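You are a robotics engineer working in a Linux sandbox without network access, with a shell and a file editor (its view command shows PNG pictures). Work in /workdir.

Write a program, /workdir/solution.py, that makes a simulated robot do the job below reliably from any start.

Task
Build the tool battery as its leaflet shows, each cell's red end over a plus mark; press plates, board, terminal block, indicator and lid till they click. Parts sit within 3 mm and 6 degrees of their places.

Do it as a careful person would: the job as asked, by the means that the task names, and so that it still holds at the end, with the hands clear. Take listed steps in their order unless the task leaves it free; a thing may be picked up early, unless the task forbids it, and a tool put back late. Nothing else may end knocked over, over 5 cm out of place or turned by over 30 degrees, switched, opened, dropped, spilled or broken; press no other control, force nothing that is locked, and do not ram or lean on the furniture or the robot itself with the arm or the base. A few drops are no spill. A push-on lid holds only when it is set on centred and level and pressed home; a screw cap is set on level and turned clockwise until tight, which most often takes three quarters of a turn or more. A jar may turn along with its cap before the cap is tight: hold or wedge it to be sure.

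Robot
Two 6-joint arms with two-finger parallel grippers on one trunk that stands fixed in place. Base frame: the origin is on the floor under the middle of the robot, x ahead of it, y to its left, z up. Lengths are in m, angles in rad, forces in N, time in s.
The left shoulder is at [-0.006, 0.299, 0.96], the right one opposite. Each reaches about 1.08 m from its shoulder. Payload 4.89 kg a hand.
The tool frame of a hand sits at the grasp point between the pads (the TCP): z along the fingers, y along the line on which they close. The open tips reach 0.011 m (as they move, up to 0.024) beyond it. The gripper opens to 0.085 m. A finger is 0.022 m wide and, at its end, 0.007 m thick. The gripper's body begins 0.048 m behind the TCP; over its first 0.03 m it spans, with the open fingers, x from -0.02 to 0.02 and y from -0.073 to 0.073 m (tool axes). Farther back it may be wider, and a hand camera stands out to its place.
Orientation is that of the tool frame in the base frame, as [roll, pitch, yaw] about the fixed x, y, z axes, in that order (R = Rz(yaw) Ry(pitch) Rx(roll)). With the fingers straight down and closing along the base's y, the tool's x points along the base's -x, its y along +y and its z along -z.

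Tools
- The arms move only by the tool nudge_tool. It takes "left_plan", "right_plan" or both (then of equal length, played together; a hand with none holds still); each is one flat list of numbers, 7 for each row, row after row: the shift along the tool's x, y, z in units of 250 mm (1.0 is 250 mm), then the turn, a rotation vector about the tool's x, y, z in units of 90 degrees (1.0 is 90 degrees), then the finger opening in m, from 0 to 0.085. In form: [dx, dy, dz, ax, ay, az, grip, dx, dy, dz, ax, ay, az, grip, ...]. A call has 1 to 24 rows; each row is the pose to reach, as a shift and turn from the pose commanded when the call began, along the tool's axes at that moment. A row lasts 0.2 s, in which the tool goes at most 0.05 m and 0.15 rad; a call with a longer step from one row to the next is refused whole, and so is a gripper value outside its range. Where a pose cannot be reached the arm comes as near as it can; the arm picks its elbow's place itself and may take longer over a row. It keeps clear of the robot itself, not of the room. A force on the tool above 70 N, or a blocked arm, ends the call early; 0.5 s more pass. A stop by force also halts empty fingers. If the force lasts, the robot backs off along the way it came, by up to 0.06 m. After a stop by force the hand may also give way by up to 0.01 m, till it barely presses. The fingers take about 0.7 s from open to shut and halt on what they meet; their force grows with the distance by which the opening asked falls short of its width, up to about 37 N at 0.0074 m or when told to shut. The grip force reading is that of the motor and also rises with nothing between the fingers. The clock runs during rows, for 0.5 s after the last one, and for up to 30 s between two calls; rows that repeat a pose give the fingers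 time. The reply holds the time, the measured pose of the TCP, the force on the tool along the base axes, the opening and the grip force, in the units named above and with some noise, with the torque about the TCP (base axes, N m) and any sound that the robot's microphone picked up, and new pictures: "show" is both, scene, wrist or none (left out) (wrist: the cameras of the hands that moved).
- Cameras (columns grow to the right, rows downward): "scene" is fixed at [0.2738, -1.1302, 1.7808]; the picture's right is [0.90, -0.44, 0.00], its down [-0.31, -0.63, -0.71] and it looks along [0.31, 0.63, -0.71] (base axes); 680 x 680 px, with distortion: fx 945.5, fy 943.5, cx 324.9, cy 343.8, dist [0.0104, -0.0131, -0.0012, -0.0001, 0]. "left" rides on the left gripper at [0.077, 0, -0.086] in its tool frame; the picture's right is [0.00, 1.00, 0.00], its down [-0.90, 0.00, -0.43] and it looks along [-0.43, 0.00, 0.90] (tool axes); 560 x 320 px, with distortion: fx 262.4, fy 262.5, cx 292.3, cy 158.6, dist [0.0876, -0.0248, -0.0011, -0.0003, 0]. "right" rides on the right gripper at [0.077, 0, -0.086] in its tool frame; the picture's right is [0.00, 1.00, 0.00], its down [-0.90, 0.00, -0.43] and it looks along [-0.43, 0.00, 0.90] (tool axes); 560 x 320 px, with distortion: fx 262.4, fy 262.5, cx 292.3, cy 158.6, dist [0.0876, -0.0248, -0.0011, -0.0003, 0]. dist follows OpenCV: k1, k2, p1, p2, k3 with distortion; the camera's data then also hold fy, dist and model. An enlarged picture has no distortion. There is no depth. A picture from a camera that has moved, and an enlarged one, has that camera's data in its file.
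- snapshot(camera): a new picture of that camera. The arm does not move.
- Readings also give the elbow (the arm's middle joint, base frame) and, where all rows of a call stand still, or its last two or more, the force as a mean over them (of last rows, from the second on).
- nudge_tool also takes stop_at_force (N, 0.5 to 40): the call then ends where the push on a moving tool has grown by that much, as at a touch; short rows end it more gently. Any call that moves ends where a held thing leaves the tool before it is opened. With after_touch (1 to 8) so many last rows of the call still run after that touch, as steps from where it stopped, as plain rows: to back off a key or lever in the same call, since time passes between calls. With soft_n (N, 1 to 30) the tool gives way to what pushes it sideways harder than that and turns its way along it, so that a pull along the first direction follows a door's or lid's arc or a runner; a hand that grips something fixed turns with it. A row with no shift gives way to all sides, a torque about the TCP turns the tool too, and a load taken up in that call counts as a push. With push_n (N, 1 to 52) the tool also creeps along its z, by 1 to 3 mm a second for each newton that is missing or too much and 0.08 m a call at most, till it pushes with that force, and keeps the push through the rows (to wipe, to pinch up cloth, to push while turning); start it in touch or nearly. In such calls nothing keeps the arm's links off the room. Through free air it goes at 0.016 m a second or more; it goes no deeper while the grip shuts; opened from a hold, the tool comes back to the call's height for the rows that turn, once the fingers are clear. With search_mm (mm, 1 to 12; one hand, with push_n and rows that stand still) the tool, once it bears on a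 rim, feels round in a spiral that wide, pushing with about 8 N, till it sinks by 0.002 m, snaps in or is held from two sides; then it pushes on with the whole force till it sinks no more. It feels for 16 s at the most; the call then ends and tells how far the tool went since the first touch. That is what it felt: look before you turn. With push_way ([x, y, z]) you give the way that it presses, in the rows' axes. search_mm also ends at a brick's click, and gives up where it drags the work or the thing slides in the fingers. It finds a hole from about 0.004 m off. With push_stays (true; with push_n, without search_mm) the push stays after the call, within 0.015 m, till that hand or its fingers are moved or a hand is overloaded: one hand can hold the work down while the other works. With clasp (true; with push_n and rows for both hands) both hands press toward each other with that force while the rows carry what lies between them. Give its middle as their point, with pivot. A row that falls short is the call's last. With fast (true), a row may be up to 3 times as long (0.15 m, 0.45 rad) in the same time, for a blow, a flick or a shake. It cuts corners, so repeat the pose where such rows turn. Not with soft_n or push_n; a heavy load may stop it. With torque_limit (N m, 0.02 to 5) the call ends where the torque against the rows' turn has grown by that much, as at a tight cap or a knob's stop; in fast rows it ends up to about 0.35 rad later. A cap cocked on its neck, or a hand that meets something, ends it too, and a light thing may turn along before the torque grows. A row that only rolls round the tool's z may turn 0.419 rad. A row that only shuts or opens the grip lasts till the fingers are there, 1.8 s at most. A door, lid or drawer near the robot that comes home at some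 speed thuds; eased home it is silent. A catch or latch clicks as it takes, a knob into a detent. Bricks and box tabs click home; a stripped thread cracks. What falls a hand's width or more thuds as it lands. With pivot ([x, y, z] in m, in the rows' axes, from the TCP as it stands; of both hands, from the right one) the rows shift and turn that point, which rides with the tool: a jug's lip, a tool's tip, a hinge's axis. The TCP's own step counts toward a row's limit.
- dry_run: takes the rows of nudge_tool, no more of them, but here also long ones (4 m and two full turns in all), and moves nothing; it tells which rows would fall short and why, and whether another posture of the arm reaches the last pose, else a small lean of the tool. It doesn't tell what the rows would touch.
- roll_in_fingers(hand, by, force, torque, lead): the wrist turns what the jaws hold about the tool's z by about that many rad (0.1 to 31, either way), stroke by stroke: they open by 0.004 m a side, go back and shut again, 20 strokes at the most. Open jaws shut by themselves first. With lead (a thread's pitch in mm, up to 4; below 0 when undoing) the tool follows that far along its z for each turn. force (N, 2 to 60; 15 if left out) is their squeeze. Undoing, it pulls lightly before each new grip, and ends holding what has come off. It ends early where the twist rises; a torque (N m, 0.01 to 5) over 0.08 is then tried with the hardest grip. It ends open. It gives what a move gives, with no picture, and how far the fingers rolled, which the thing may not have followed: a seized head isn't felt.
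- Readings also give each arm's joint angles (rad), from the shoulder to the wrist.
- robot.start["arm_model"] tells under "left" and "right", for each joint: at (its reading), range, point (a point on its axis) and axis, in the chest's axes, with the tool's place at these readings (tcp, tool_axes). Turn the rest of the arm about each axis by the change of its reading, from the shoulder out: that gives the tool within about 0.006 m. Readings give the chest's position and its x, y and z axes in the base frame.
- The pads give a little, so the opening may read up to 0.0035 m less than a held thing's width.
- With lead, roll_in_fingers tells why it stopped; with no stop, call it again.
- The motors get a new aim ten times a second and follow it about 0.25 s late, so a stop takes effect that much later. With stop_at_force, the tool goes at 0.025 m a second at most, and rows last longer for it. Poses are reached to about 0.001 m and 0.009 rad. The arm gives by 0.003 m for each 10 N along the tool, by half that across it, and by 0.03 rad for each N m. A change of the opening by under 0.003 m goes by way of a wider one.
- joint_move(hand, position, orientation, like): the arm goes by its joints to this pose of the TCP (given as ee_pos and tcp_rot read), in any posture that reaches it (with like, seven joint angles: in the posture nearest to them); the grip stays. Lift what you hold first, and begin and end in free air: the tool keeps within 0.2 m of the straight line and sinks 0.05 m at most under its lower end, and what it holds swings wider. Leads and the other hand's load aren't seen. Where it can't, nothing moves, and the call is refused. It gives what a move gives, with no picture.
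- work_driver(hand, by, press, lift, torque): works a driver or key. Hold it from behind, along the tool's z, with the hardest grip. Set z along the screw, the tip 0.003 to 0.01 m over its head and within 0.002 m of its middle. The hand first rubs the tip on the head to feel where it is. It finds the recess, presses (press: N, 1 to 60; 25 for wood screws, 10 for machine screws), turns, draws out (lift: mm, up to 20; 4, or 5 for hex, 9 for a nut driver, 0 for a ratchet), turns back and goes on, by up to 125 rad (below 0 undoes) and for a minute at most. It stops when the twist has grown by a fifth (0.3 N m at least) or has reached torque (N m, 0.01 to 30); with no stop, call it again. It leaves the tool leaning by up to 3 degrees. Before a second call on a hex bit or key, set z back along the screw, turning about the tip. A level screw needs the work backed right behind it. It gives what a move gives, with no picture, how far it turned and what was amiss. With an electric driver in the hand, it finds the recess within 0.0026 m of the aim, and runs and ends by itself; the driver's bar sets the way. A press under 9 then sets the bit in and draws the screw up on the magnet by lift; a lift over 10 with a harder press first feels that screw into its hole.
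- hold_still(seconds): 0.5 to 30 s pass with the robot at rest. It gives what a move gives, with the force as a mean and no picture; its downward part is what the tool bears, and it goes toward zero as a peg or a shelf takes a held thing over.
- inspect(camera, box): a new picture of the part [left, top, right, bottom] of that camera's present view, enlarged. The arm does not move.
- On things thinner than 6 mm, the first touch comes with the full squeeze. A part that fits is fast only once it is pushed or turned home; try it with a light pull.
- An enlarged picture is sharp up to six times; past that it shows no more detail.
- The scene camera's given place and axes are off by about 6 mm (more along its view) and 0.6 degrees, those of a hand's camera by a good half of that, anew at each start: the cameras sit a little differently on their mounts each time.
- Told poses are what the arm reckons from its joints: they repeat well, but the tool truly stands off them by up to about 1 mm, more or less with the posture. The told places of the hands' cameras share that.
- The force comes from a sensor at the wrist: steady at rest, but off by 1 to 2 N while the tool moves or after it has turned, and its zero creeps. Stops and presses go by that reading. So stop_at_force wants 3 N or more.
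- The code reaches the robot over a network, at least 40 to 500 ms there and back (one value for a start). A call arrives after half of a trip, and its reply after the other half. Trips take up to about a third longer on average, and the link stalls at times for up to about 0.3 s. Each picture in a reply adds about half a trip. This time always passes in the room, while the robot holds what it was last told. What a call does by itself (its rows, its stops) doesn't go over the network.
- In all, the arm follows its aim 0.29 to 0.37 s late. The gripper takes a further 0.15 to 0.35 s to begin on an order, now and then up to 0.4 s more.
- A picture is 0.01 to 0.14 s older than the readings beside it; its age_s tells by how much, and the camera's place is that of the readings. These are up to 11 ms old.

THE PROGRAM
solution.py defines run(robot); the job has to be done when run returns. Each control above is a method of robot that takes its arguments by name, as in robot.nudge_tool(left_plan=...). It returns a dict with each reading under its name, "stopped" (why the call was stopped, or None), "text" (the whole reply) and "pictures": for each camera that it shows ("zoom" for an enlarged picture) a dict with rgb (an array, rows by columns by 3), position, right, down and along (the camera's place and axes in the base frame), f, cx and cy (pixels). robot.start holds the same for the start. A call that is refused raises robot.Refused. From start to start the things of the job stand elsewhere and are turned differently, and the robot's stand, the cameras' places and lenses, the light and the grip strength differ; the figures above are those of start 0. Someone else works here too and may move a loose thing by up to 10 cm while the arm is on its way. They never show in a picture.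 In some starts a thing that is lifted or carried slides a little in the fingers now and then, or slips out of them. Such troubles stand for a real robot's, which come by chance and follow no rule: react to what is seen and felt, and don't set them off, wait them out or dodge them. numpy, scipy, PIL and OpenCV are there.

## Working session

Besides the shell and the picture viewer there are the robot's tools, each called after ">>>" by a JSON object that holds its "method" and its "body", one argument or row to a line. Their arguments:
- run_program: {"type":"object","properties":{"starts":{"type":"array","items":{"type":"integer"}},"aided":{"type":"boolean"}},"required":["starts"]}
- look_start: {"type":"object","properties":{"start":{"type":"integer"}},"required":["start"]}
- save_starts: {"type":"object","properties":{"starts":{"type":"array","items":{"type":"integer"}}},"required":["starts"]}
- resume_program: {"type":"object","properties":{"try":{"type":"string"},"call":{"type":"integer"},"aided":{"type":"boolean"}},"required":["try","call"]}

Start 0 reads:
time: 0.0
left_ee_pos: [0.5603, -0.0082, 0.9905]
left_tcp_rot: [3.142, 0.0, 3.141]
left_ft_force: [0.0, 0.0, 0.0]
left_moment: [0.0, 0.0, 0.0]
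left_finger_gap: 0.0852
left_grip_force: 0.0
left_joint angles: [0.503, 0.412, 0.0, 1.461, 1.873, 1.571, 0.503]
left_elbow: [0.2058, 0.3319, 1.349]
right_ee_pos: [0.4214, -0.4507, 1.0763]
right_tcp_rot: [-3.141, -0.001, 3.14]
right_ft_force: [0.0, 0.0, 0.0]
right_moment: [0.0, 0.0, 0.0]
right_finger_gap: 0.0852
right_grip_force: 0.0
right_joint angles: [-0.463, -0.367, 0.0, 2.035, 1.667, 1.571, -0.461]
right_elbow: [-0.0729, -0.3459, 1.3569]
chest position: [-0.0001, -0.0001, 0.96]
chest axes: [[1.0, 0.0, 0.0], [0.0, 1.0, 0.0], [0.0, 0.0, 1.0]]
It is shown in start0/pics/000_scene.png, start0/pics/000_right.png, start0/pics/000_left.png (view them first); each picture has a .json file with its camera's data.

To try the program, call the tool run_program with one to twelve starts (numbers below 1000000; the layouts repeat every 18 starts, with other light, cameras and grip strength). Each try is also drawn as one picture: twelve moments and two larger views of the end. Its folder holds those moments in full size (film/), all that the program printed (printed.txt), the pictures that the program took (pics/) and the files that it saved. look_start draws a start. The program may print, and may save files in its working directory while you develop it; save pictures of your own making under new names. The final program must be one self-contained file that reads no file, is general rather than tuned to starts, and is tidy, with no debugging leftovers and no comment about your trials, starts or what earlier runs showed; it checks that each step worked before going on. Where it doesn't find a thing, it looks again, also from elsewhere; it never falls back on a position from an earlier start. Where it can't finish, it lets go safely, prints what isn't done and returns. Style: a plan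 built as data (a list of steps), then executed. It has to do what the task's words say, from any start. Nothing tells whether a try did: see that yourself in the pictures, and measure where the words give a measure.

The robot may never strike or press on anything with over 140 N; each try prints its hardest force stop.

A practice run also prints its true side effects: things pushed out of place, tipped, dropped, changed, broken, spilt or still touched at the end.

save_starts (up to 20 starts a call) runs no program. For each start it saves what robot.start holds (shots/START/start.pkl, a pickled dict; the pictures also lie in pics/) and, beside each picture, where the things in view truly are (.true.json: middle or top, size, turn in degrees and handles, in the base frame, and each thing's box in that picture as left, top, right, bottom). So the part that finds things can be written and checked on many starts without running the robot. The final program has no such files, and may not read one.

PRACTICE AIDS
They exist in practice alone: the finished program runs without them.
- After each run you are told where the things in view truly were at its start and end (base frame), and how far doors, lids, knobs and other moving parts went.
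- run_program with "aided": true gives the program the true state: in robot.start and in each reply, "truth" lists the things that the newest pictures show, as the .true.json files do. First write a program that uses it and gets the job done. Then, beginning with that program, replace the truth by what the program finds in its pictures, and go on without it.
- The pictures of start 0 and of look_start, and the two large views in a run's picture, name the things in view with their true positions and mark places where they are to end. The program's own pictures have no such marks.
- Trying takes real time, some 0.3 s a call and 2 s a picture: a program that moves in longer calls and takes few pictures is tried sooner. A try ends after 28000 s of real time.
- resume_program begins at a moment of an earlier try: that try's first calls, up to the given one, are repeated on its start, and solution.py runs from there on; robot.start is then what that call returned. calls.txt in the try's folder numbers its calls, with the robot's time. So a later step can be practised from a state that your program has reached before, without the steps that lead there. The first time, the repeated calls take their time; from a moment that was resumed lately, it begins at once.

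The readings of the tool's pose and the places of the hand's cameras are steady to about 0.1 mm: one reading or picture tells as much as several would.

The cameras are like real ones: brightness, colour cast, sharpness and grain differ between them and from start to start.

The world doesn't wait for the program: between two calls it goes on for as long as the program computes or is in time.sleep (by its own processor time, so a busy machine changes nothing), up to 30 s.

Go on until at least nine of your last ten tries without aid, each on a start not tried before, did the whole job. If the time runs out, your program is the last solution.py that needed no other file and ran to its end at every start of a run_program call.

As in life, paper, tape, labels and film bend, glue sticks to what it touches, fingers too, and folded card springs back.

```bash
cd /workdir; ls -laR . | head -50; cat start0/pics/*.json; nproc; free -g; python3 -c "import cv2,scipy,numpy;print(cv2.__version__,scipy.__version__,numpy.__version__)"
```

```text
.:
total 16
drwxr-xr-x  4 agent agent 4096 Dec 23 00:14 .
drwxr-xr-x 22 root  root  4096 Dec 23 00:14 ..
drwxr-xr-x  2 agent agent 4096 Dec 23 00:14 pics
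drwxr-xr-x  3 agent agent 4096 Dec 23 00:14 start0

./pics:
total 8
drwxr-xr-x 2 agent agent 4096 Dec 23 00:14 .
drwxr-xr-x 4 agent agent 4096 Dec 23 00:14 ..

./start0:
total 12
drwxr-xr-x 3 agent agent 4096 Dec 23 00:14 .
drwxr-xr-x 4 agent agent 4096 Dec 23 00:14 ..
drwxr-xr-x 2 agent agent 4096 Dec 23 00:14 pics

./start0/pics:
total 1236
drwxr-xr-x 2 agent agent   4096 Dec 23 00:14 .
drwxr-xr-x 3 agent agent   4096 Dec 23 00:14 ..
-rw-r--r-- 1 agent agent    274 Jan  1  1970 000_left.json
-rw-r--r-- 1 agent agent 239506 Jan  1  1970 000_left.png
-rw-r--r-- 1 agent agent    278 Jan  1  1970 000_right.json
-rw-r--r-- 1 agent agent 276069 Jan  1  1970 000_right.png
-rw-r--r-- 1 agent agent    278 Jan  1  1970 000_scene.json
-rw-r--r-- 1 agent agent 724732 Jan  1  1970 000_scene.png
{"position": [0.4831, -0.0079, 1.0768], "right": [-0.0005, 1.0, -0.0], "down": [0.9034, 0.0004, 0.4288], "along": [0.4288, 0.0002, -0.9034], "f": 262.4, "cx": 292.3, "cy": 158.6, "fy": 262.5, "dist": [0.0876, -0.0248, -0.0011, -0.0003, 0], "model": "radial", "age_s": 0.034}{"position": [0.3453, -0.4508, 1.1619], "right": [0.0009, 1.0, -0.0001], "down": [0.9043, -0.0007, 0.4271], "along": [0.4271, -0.0005, -0.9043], "f": 262.4, "cx": 292.3, "cy": 158.6, "fy": 262.5, "dist": [0.0876, -0.0248, -0.0011, -0.0003, 0], "model": "radial", "age_s": 0.039}{"position": [0.2738, -1.1302, 1.7808], "right": [0.896, -0.4441, 0.0], "down": [-0.3139, -0.6333, -0.7074], "along": [0.3141, 0.6338, -0.7068], "f": 945.5, "cx": 324.9, "cy": 343.8, "fy": 943.5, "dist": [0.0104, -0.0131, -0.0012, -0.0001, 0], "model": "radial", "age_s": 0.097}2
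               total        used        free      shared  buff/cache   available
Mem:               3           0           3           0           0           3
Swap:              0           0           0
4.12.0 1.16.1 2.3.5
```

View /workdir/start0/pics/000_scene.png

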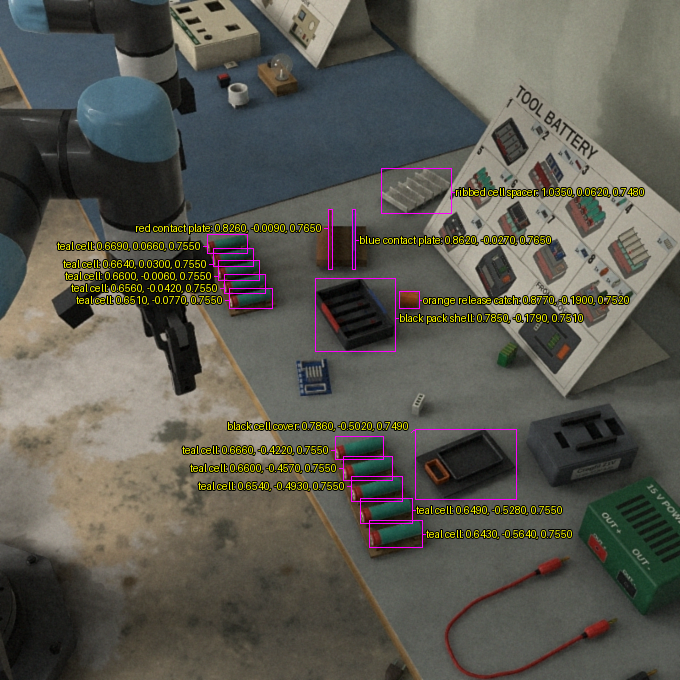

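View /workdir/start0/pics/000_right.png

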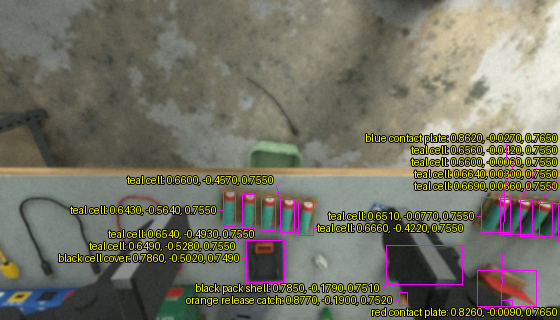

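View /workdir/start0/pics/000_left.png

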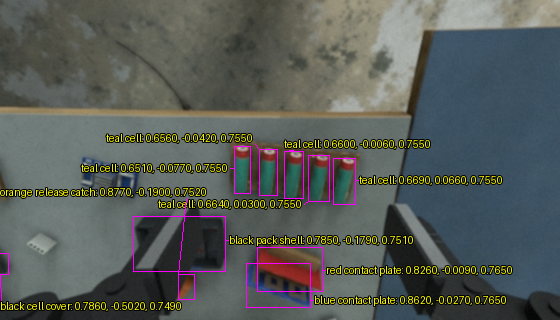

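>>> {"method": "save_starts", "body": {
  "starts": [0,1,2,3,4,5,6,7,8,9,10,11,12,13,14,15,16,17]
}}

```text
shots/0: start.pkl, pics/000_scene.true.json, pics/000_right.true.json, pics/000_left.true.json
shots/1: start.pkl, pics/000_scene.true.json, pics/000_right.true.json, pics/000_left.true.json
shots/2: start.pkl, pics/000_scene.true.json, pics/000_right.true.json, pics/000_left.true.json
shots/3: start.pkl, pics/000_scene.true.json, pics/000_right.true.json, pics/000_left.true.json
shots/4: start.pkl, pics/000_scene.true.json, pics/000_right.true.json, pics/000_left.true.json
shots/5: start.pkl, pics/000_scene.true.json, pics/000_right.true.json, pics/000_left.true.json
shots/6: start.pkl, pics/000_scene.true.json, pics/000_right.true.json, pics/000_left.true.json
shots/7: start.pkl, pics/000_scene.true.json, pics/000_right.true.json, pics/000_left.true.json
shots/8: start.pkl, pics/000_scene.true.json, pics/000_right.true.json, pics/000_left.true.json
shots/9: start.pkl, pics/000_scene.true.json, pics/000_right.true.json, pics/000_left.true.json
shots/10: start.pkl, pics/000_scene.true.json, pics/000_right.true.json, pics/000_left.true.json
shots/11: start.pkl, pics/000_scene.true.json, pics/000_right.true.json, pics/000_left.true.json
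shots/12: start.pkl, pics/000_scene.true.json, pics/000_right.true.json, pics/000_left.true.json
shots/13: start.pkl, pics/000_scene.true.json, pics/000_right.true.json, pics/000_left.true.json
shots/14: start.pkl, pics/000_scene.true.json, pics/000_right.true.json, pics/000_left.true.json
shots/15: start.pkl, pics/000_scene.true.json, pics/000_right.true.json, pics/000_left.true.json
shots/16: start.pkl, pics/000_scene.true.json, pics/000_right.true.json, pics/000_left.true.json
shots/17: start.pkl, pics/000_scene.true.json, pics/000_right.true.json, pics/000_left.true.json
```

```bash
cd /workdir; ls -R shots/0; cat shots/0/pics/*scene.true.json; python3 -c "
import pickle
d=pickle.load(open('shots/0/start.pkl','rb'))
for k,v in d.items():
    if k!='pictures': print(k,v)
print({k:(v if k!='rgb' else v.shape) for k,v in d['pictures']['scene'].items()})
"
```

```text
shots/0:
pics
start.pkl

shots/0/pics:
000_left.json
000_left.png
000_left.true.json
000_right.json
000_right.png
000_right.true.json
000_scene.json
000_scene.png
000_scene.true.json
{"time_s": 0.0, "things": [{"name": "black pack shell", "centre": [0.785, -0.179, 0.751], "size": [0.122, 0.084, 0.022], "yaw": -92.0, "tilt": 0, "foot_top_z": [0.74, 0.762], "box": [315, 278, 395, 351]}, {"name": "teal cell", "centre": [0.669, 0.066, 0.755], "size": [0.018, 0.018, 0.065], "yaw": -97.0, "tilt": 90, "foot_top_z": [0.746, 0.764], "box": [207, 234, 247, 253]}, {"name": "teal cell", "centre": [0.664, 0.03, 0.755], "size": [0.018, 0.018, 0.065], "yaw": -97.0, "tilt": 90, "foot_top_z": [0.746, 0.764], "box": [213, 248, 253, 266]}, {"name": "teal cell", "centre": [0.66, -0.006, 0.755], "size": [0.018, 0.018, 0.065], "yaw": -97.0, "tilt": 90, "foot_top_z": [0.746, 0.764], "box": [218, 260, 259, 280]}, {"name": "teal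 cell", "centre": [0.656, -0.042, 0.755], "size": [0.018, 0.018, 0.065], "yaw": -97.0, "tilt": 90, "foot_top_z": [0.746, 0.764], "box": [224, 274, 265, 293]}, {"name": "teal cell", "centre": [0.651, -0.077, 0.755], "size": [0.018, 0.018, 0.065], "yaw": -97.0, "tilt": 90, "foot_top_z": [0.746, 0.764], "box": [229, 288, 272, 308]}, {"name": "teal cell", "centre": [0.666, -0.422, 0.755], "size": [0.018, 0.018, 0.065], "yaw": -99.0, "tilt": 90, "foot_top_z": [0.746, 0.764], "box": [335, 436, 383, 459]}, {"name": "teal cell", "centre": [0.66, -0.457, 0.755], "size": [0.018, 0.018, 0.065], "yaw": -99.0, "tilt": 90, "foot_top_z": [0.746, 0.764], "box": [343, 456, 392, 480]}, {"name": "teal cell", "centre": [0.654, -0.493, 0.755], "size": [0.018, 0.018, 0.065], "yaw": -99.0, "tilt": 90, "foot_top_z": [0.746, 0.764], "box": [351, 476, 402, 501]}, {"name": "teal cell", "centre": [0.649, -0.528, 0.755], "size": [0.018, 0.018, 0.065], "yaw": -99.0, "tilt": 90, "foot_top_z": [0.746, 0.764], "box": [360, 498, 412, 523]}, {"name": "teal cell", "centre": [0.643, -0.564, 0.755], "size": [0.018, 0.018, 0.065], "yaw": -99.0, "tilt": 90, "foot_top_z": [0.746, 0.764], "box": [369, 520, 422, 547]}, {"name": "ribbed cell spacer", "centre": [1.035, 0.062, 0.748], "size": [0.113, 0.065, 0.017], "yaw": -164.0, "tilt": 0, "foot_top_z": [0.74, 0.757], "box": [381, 168, 451, 213]}, {"name": "black cell cover", "centre": [0.786, -0.502, 0.749], "size": [0.113, 0.075, 0.018], "yaw": -179.0, "tilt": 0, "foot_top_z": [0.74, 0.757], "box": [415, 429, 516, 499]}, {"name": "orange release catch", "centre": [0.877, -0.19, 0.752], "size": [0.014, 0.028, 0.025], "yaw": -125.0, "tilt": 0, "foot_top_z": [0.74, 0.765], "box": [399, 291, 419, 308]}, {"name": "red contact plate", "centre": [0.826, -0.009, 0.765],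 "size": [0.112, 0.004, 0.039], "yaw": -117.0, "tilt": 0, "foot_top_z": [0.745, 0.784], "box": [328, 209, 332, 269]}, {"name": "blue contact plate", "centre": [0.862, -0.027, 0.765], "size": [0.112, 0.004, 0.039], "yaw": -117.0, "tilt": 0, "foot_top_z": [0.745, 0.784], "box": [352, 209, 355, 269]}]}stopped None
text time: 0.0
left_ee_pos: [0.5603, -0.0082, 0.9905]
left_tcp_rot: [3.142, 0.0, 3.141]
left_ft_force: [0.0, 0.0, 0.0]
left_moment: [0.0, 0.0, 0.0]
left_finger_gap: 0.0852
left_grip_force: 0.0
left_joint angles: [0.503, 0.412, 0.0, 1.461, 1.873, 1.571, 0.503]
left_elbow: [0.2058, 0.3319, 1.349]
right_ee_pos: [0.4214, -0.4507, 1.0763]
right_tcp_rot: [-3.141, -0.001, 3.14]
right_ft_force: [0.0, 0.0, 0.0]
right_moment: [0.0, 0.0, 0.0]
right_finger_gap: 0.0852
right_grip_force: 0.0
right_joint angles: [-0.463, -0.367, 0.0, 2.035, 1.667, 1.571, -0.461]
right_elbow: [-0.0729, -0.3459, 1.3569]
chest position: [-0.0001, -0.0001, 0.96]
chest axes: [[1.0, 0.0, 0.0], [0.0, 1.0, 0.0], [0.0, 0.0, 1.0]]
time 0.0
left_ee_pos [0.5603, -0.0082, 0.9905]
left_tcp_rot [3.142, 0.0, 3.141]
left_ft_force [0.0, 0.0, 0.0]
left_moment [0.0, 0.0, 0.0]
left_finger_gap 0.0852
left_grip_force 0.0
left_joint angles [0.503, 0.412, 0.0, 1.461, 1.873, 1.571, 0.503]
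left_elbow [0.2058, 0.3319, 1.349]
right_ee_pos [0.4214, -0.4507, 1.0763]
right_tcp_rot [-3.141, -0.001, 3.14]
right_ft_force [0.0, 0.0, 0.0]
right_moment [0.0, 0.0, 0.0]
right_finger_gap 0.0852
right_grip_force 0.0
right_joint angles [-0.463, -0.367, 0.0, 2.035, 1.667, 1.571, -0.461]
right_elbow [-0.0729, -0.3459, 1.3569]
chest position [-0.0001, -0.0001, 0.96]
chest axes [[1.0, 0.0, 0.0], [0.0, 1.0, 0.0], [0.0, 0.0, 1.0]]
arm_model {'left': {'at': [0.50283, 0.4126, 0.0, 1.46067, 1.87326, 1.5708, 0.50283], 'range': [[-2.96706, 2.96706], [-1.65806, 1.95477], [0.0, 0.0], [0.03491, 2.86234], [-1.15192, 4.76475], [-2.96706, 2.96706], [-3.05433, 3.05433]], 'point': [[0.06, 0.42, 0.0], [-0.0065, 0.2991, 0.0], [-0.0065, 0.2991, 0.0], [0.206, 0.3317, 0.3893], [0.5339, 0.1514, 0.2725], [0.4726, 0.0401, 0.2725], [0.5603, -0.0081, 0.1725]], 'axis': [[0.0, 0.0, -1.0], [0.4819, 0.8762, 0.0], [0.0, 0.0, 0.0], [0.4819, 0.8762, 0.0], [-0.4819, -0.8762, 0.0], [0.8762, -0.4819, -0.0001], [0.0001, 0.0, 1.0]], 'slides': [False, False, False, False, False, False, False], 'tcp': [0.5602, -0.0081, 0.0305], 'tool_axes': [[-1.0, 0.0001, 0.0001], [0.0001, 1.0, 0.0], [-0.0001, 0.0, -1.0]]}, 'right': {'at': [-0.46234, -0.36687, 0.0, 2.03523, 1.66644, 1.57115, -0.46112], 'range': [[-2.96706, 2.96706], [-1.65806, 1.95477], [0.0, 0.0], [0.03491, 2.86234], [-1.15192, 4.76475], [-2.96706, 2.96706], [-3.05433, 3.05433]], 'point': [[0.06, -0.42, 0.0], [0.1216, -0.2965, 0.0], [0.1216, -0.2965, 0.0], [-0.0733, -0.3458, 0.3967], [0.2759, -0.5198, 0.3585], [0.3325, -0.4061, 0.3585], [0.4218, -0.4506, 0.2584]], 'axis': [[0.0, 0.0, 1.0], [0.446, 0.895, 0.0], [0.0, 0.0, 0.0], [0.446, 0.895, 0.0], [-0.446, -0.895, 0.0], [-0.895, 0.446, 0.0019], [-0.0018, 0.0005, -1.0]], 'slides': [False, False, False, False, False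, False, False], 'tcp': [0.4216, -0.4506, 0.1163], 'tool_axes': [[-1.0, 0.0011, 0.0018], [0.0011, 1.0, 0.0005], [-0.0018, 0.0005, -1.0]]}}
{'position': array([ 0.2738, -1.1302,  1.7808]), 'right': array([ 0.896 , -0.4441,  0.    ]), 'down': array([-0.3139, -0.6333, -0.7074]), 'along': array([ 0.3141,  0.6338, -0.7068]), 'f': 945.5, 'cx': 324.9, 'cy': 343.8, 'fy': 943.5, 'dist': array([ 0.0104, -0.0131, -0.0012, -0.0001,  0.    ]), 'model': 'radial', 'age_s': 0.097, 'rgb': (680, 680, 3)}
```

```bash
cd /workdir; python3 -c "
import cv2,numpy as np
for k in range(3):
    ims=[cv2.imread(f'shots/{i}/pics/000_scene.png') for i in range(6*k,6*k+6)]
    cv2.imwrite(f'pics/m{k}.png',np.vstack([np.hstack(ims[:3]),np.hstack(ims[3:])]))
"
cat > solution.py <<'E'
def run(robot):
    for b in [(420,70,680,410),(470,90,590,210),(540,130,680,270),(430,170,560,300),(500,220,640,360),(490,290,610,400),(300,260,420,380),(300,190,400,290),(370,150,470,250),(280,340,360,420),(400,410,530,520),(510,380,650,500),(390,330,530,430),(320,420,440,570)]:
        r=robot.inspect(camera='scene',box=list(b))
        print({k:(v if k!='rgb' else v.shape) for k,v in r['pictures']['zoom'].items()})
    print(r['text'])
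E
```

```text
(no output)
```

>>> {"method": "run_program", "body": {
  "starts": [0],
  "aided": true
}}

```text
start 0: the program ran to its end; ended at 1 s after 14 calls; force stops 0; side effects: none; picture: runs/002_start0/film.png
truly, at the start (base frame, m): black pack shell middle [0.785, -0.179, 0.751], turned -92.0 degrees; teal cell middle [0.669, 0.066, 0.755], turned -97.0 degrees; teal cell middle [0.664, 0.03, 0.755], turned -97.0 degrees; teal cell middle [0.66, -0.006, 0.755], turned -97.0 degrees; teal cell middle [0.656, -0.042, 0.755], turned -97.0 degrees; teal cell middle [0.651, -0.077, 0.755], turned -97.0 degrees; teal cell middle [0.666, -0.422, 0.755], turned -99.0 degrees; teal cell middle [0.66, -0.457, 0.755], turned -99.0 degrees; teal cell middle [0.654, -0.493, 0.755], turned -99.0 degrees; teal cell middle [0.649, -0.528, 0.755], turned -99.0 degrees; teal cell middle [0.643, -0.564, 0.755], turned -99.0 degrees; ribbed cell spacer middle [1.035, 0.062, 0.748], turned -164.0 degrees; black cell cover middle [0.786, -0.502, 0.749], turned -179.0 degrees; orange release catch middle [0.877, -0.19, 0.752], turned -125.0 degrees; red contact plate middle [0.826, -0.009, 0.765], turned -117.0 degrees; blue contact plate middle [0.862, -0.027, 0.765], turned -117.0 degrees
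truly, at the end (base frame, m): black pack shell middle [0.785, -0.179, 0.751], turned -92.0 degrees; teal cell middle [0.669, 0.066, 0.755], turned -97.0 degrees; teal cell middle [0.664, 0.03, 0.755], turned -97.0 degrees; teal cell middle [0.66, -0.006, 0.755], turned -97.0 degrees; teal cell middle [0.656, -0.042, 0.755], turned -97.0 degrees; teal cell middle [0.651, -0.077, 0.755], turned -97.0 degrees; teal cell middle [0.666, -0.422, 0.755], turned -99.0 degrees; teal cell middle [0.66, -0.457, 0.755], turned -99.0 degrees; teal cell middle [0.654, -0.493, 0.755], turned -99.0 degrees; teal cell middle [0.649, -0.528, 0.755], turned -99.0 degrees; teal cell middle [0.643, -0.564, 0.755], turned -99.0 degrees; ribbed cell spacer middle [1.035, 0.062, 0.748], turned -164.0 degrees; black cell cover middle [0.786, -0.502, 0.749], turned -179.0 degrees; orange release catch middle [0.877, -0.19, 0.752], turned -125.0 degrees; red contact plate middle [0.826, -0.009, 0.765], turned -117.0 degrees; blue contact plate middle [0.862, -0.027, 0.765], turned -117.0 degrees
0.3141,  0.6338, -0.7068]), 'f': 4582.9, 'cx': -847.2, 'cy': 600.5, 'age_s': 0.116, 'rgb': (680, 680, 3)}
{'position': array([ 0.2738, -1.1302,  1.7808]), 'right': array([ 0.896 , -0.4441,  0.    ]), 'down': array([-0.3139, -0.6333, -0.7074]), 'along': array([ 0.3141,  0.6338, -0.7068]), 'f': 5364.0, 'cx': -936.3, 'cy': 332.7, 'age_s': 0.083, 'rgb': (680, 680, 3)}
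{'position': array([ 0.2738, -1.1302,  1.7808]), 'right': array([ 0.896 , -0.4441,  0.    ]), 'down': array([-0.3139, -0.6333, -0.7074]), 'along': array([ 0.3141,  0.6338, -0.7068]), 'f': 5348.9, 'cx': 141.3, 'cy': 474.5, 'age_s': 0.106, 'rgb': (680, 680, 3)}
{'position': array([ 0.2738, -1.1302,  1.7808]), 'right': array([ 0.896 , -0.4441,  0.    ]), 'down': array([-0.3139, -0.6333, -0.7074]), 'along': array([ 0.3141,  0.6338, -0.7068]), 'f': 6422.3, 'cx': 169.6, 'cy': 1045.7, 'age_s': 0.119, 'rgb': (680, 680, 3)}
{'position': array([ 0.2738, -1.1302,  1.7808]), 'right': array([ 0.896 , -0.4441,  0.    ]), 'down': array([-0.3139, -0.6333, -0.7074]), 'along': array([ 0.3141,  0.6338, -0.7068]), 'f': 6427.7, 'cx': -306.3, 'cy': 1318.6, 'age_s': 0.085, 'rgb': (680, 680, 3)}
{'position': array([ 0.2738, -1.1302,  1.7808]), 'right': array([ 0.896 , -0.4441,  0.    ]), 'down': array([-0.3139, -0.6333, -0.7074]), 'along': array([ 0.3141,  0.6338, -0.7068]), 'f': 8017.7, 'cx': 381.4, 'cy': 32.1, 'age_s': 0.098, 'rgb': (680, 680, 3)}
{'position': array([ 0.2738, -1.1302,  1.7808]), 'right': array([ 0.896 , -0.4441,  0.    ]), 'down': array([-0.3139, -0.6333, -0.7074]), 'along': array([ 0.3141,  0.6338, -0.7068]), 'f': 4949.2, 'cx': -393.3, 'cy': -295.9, 'age_s': 0.065, 'rgb': (680, 680, 3)}
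{'position': array([ 0.2738, -1.1302,  1.7808]), 'right': array([ 0.896 , -0.4441,  0.    ]), 'down': array([-0.3139, -0.6333, -0.7074]), 'along': array([ 0.3141,  0.6338, -0.7068]), 'f': 4596.7, 'cx': -899.7, 'cy': -129.0, 'age_s': 0.098, 'rgb': (680, 680, 3)}
{'position': array([ 0.2738, -1.1302,  1.7808]), 'right': array([ 0.896 , -0.4441,  0.    ]), 'down': array([-0.3139, -0.6333, -0.7074]), 'along': array([ 0.3141,  0.6338, -0.7068]), 'f': 4594.0, 'cx': -316.3, 'cy': 163.6, 'age_s': 0.074, 'rgb': (680, 680, 3)}
{'position': array([ 0.2738, -1.1302,  1.7808]), 'right': array([ 0.896 , -0.4441,  0.    ]), 'down': array([-0.3139, -0.6333, -0.7074]), 'along': array([ 0.3141,  0.6338, -0.7068]), 'f': 4276.7, 'cx': 90.6, 'cy': -345.6, 'age_s': 0.097, 'rgb': (680, 680, 3)}
4.52 times; it has an f, cx and cy of its own
```

View /workdir/pics/m0.png

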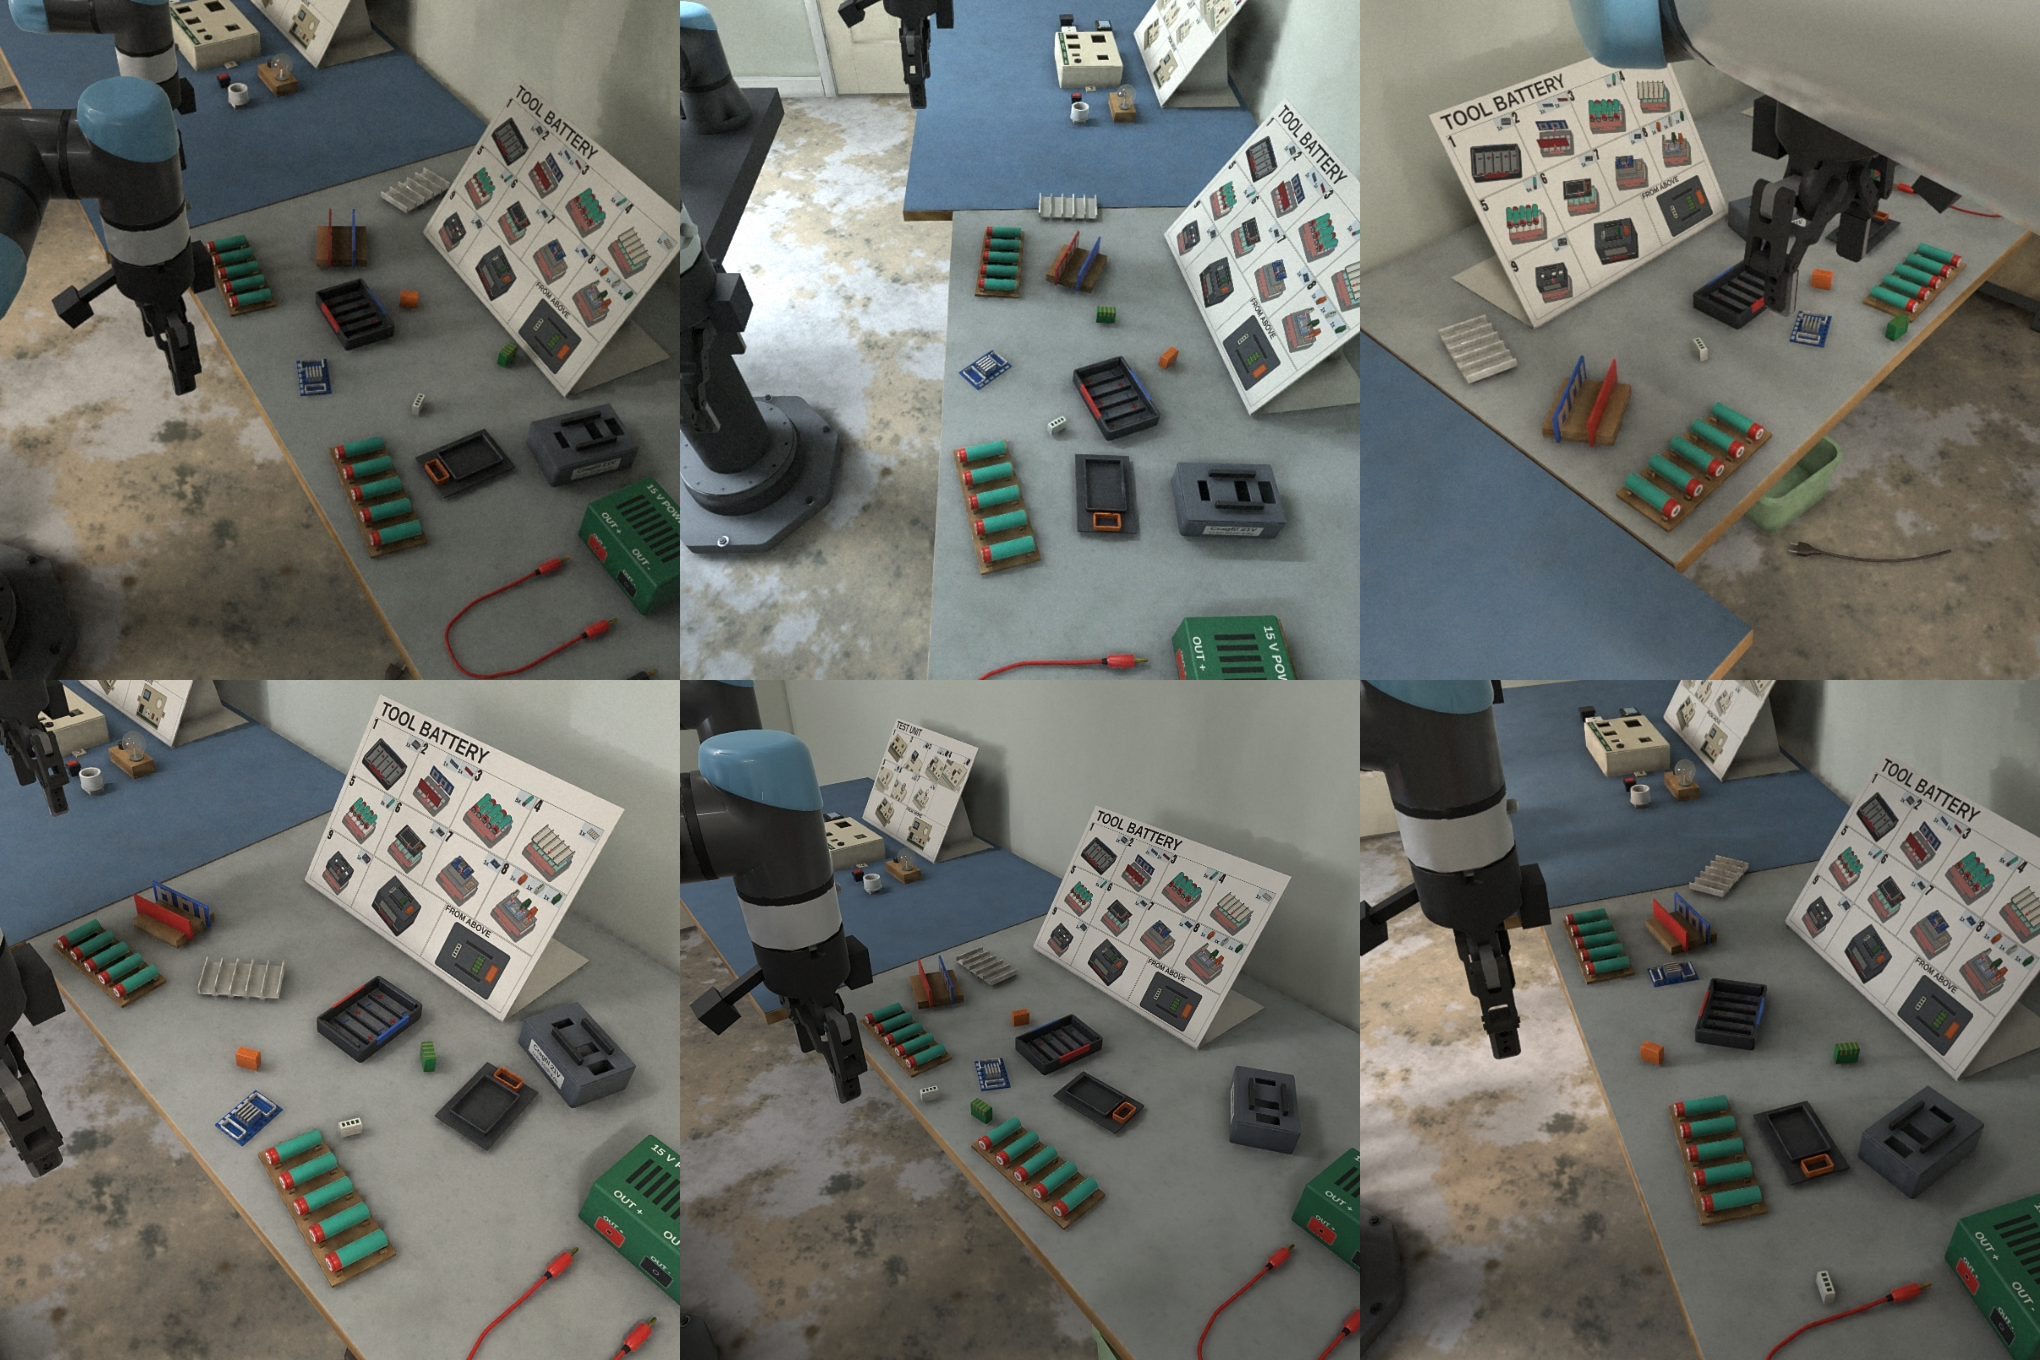

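```bash
cd /workdir; ls runs/002_start0 runs/002_start0/pics; python3 -c "
import cv2,numpy as np,glob
f=sorted(glob.glob('runs/002_start0/pics/*zoom*.png'))
ims=[cv2.imread(x) for x in f]
print([i.shape for i in ims])
ims=[cv2.resize(i,(680,680)) for i in ims]
cv2.imwrite('pics/a.png',np.vstack([np.hstack(ims[:3]),np.hstack(ims[3:6])]))
cv2.imwrite('pics/b.png',np.vstack([np.hstack(ims[6:9]),np.hstack(ims[9:12])]))
"

```

```text
runs/002_start0:
calls.txt
film
film.png
pics
printed.txt
solution.py

runs/002_start0/pics:
000_left.json
000_left.png
000_right.json
000_right.png
000_scene.json
000_scene.png
001_zoom.json
001_zoom.png
002_zoom.json
002_zoom.png
003_zoom.json
003_zoom.png
004_zoom.json
004_zoom.png
005_zoom.json
005_zoom.png
006_zoom.json
006_zoom.png
007_zoom.json
007_zoom.png
008_zoom.json
008_zoom.png
009_zoom.json
009_zoom.png
010_zoom.json
010_zoom.png
011_zoom.json
011_zoom.png
012_zoom.json
012_zoom.png
013_zoom.json
013_zoom.png
014_zoom.json
014_zoom.png
[(680, 680, 3), (680, 680, 3), (680, 680, 3), (680, 680, 3), (680, 680, 3), (680, 680, 3), (680, 680, 3), (680, 680, 3), (680, 680, 3), (680, 680, 3), (680, 680, 3), (680, 680, 3), (680, 680, 3), (680, 680, 3)]
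```

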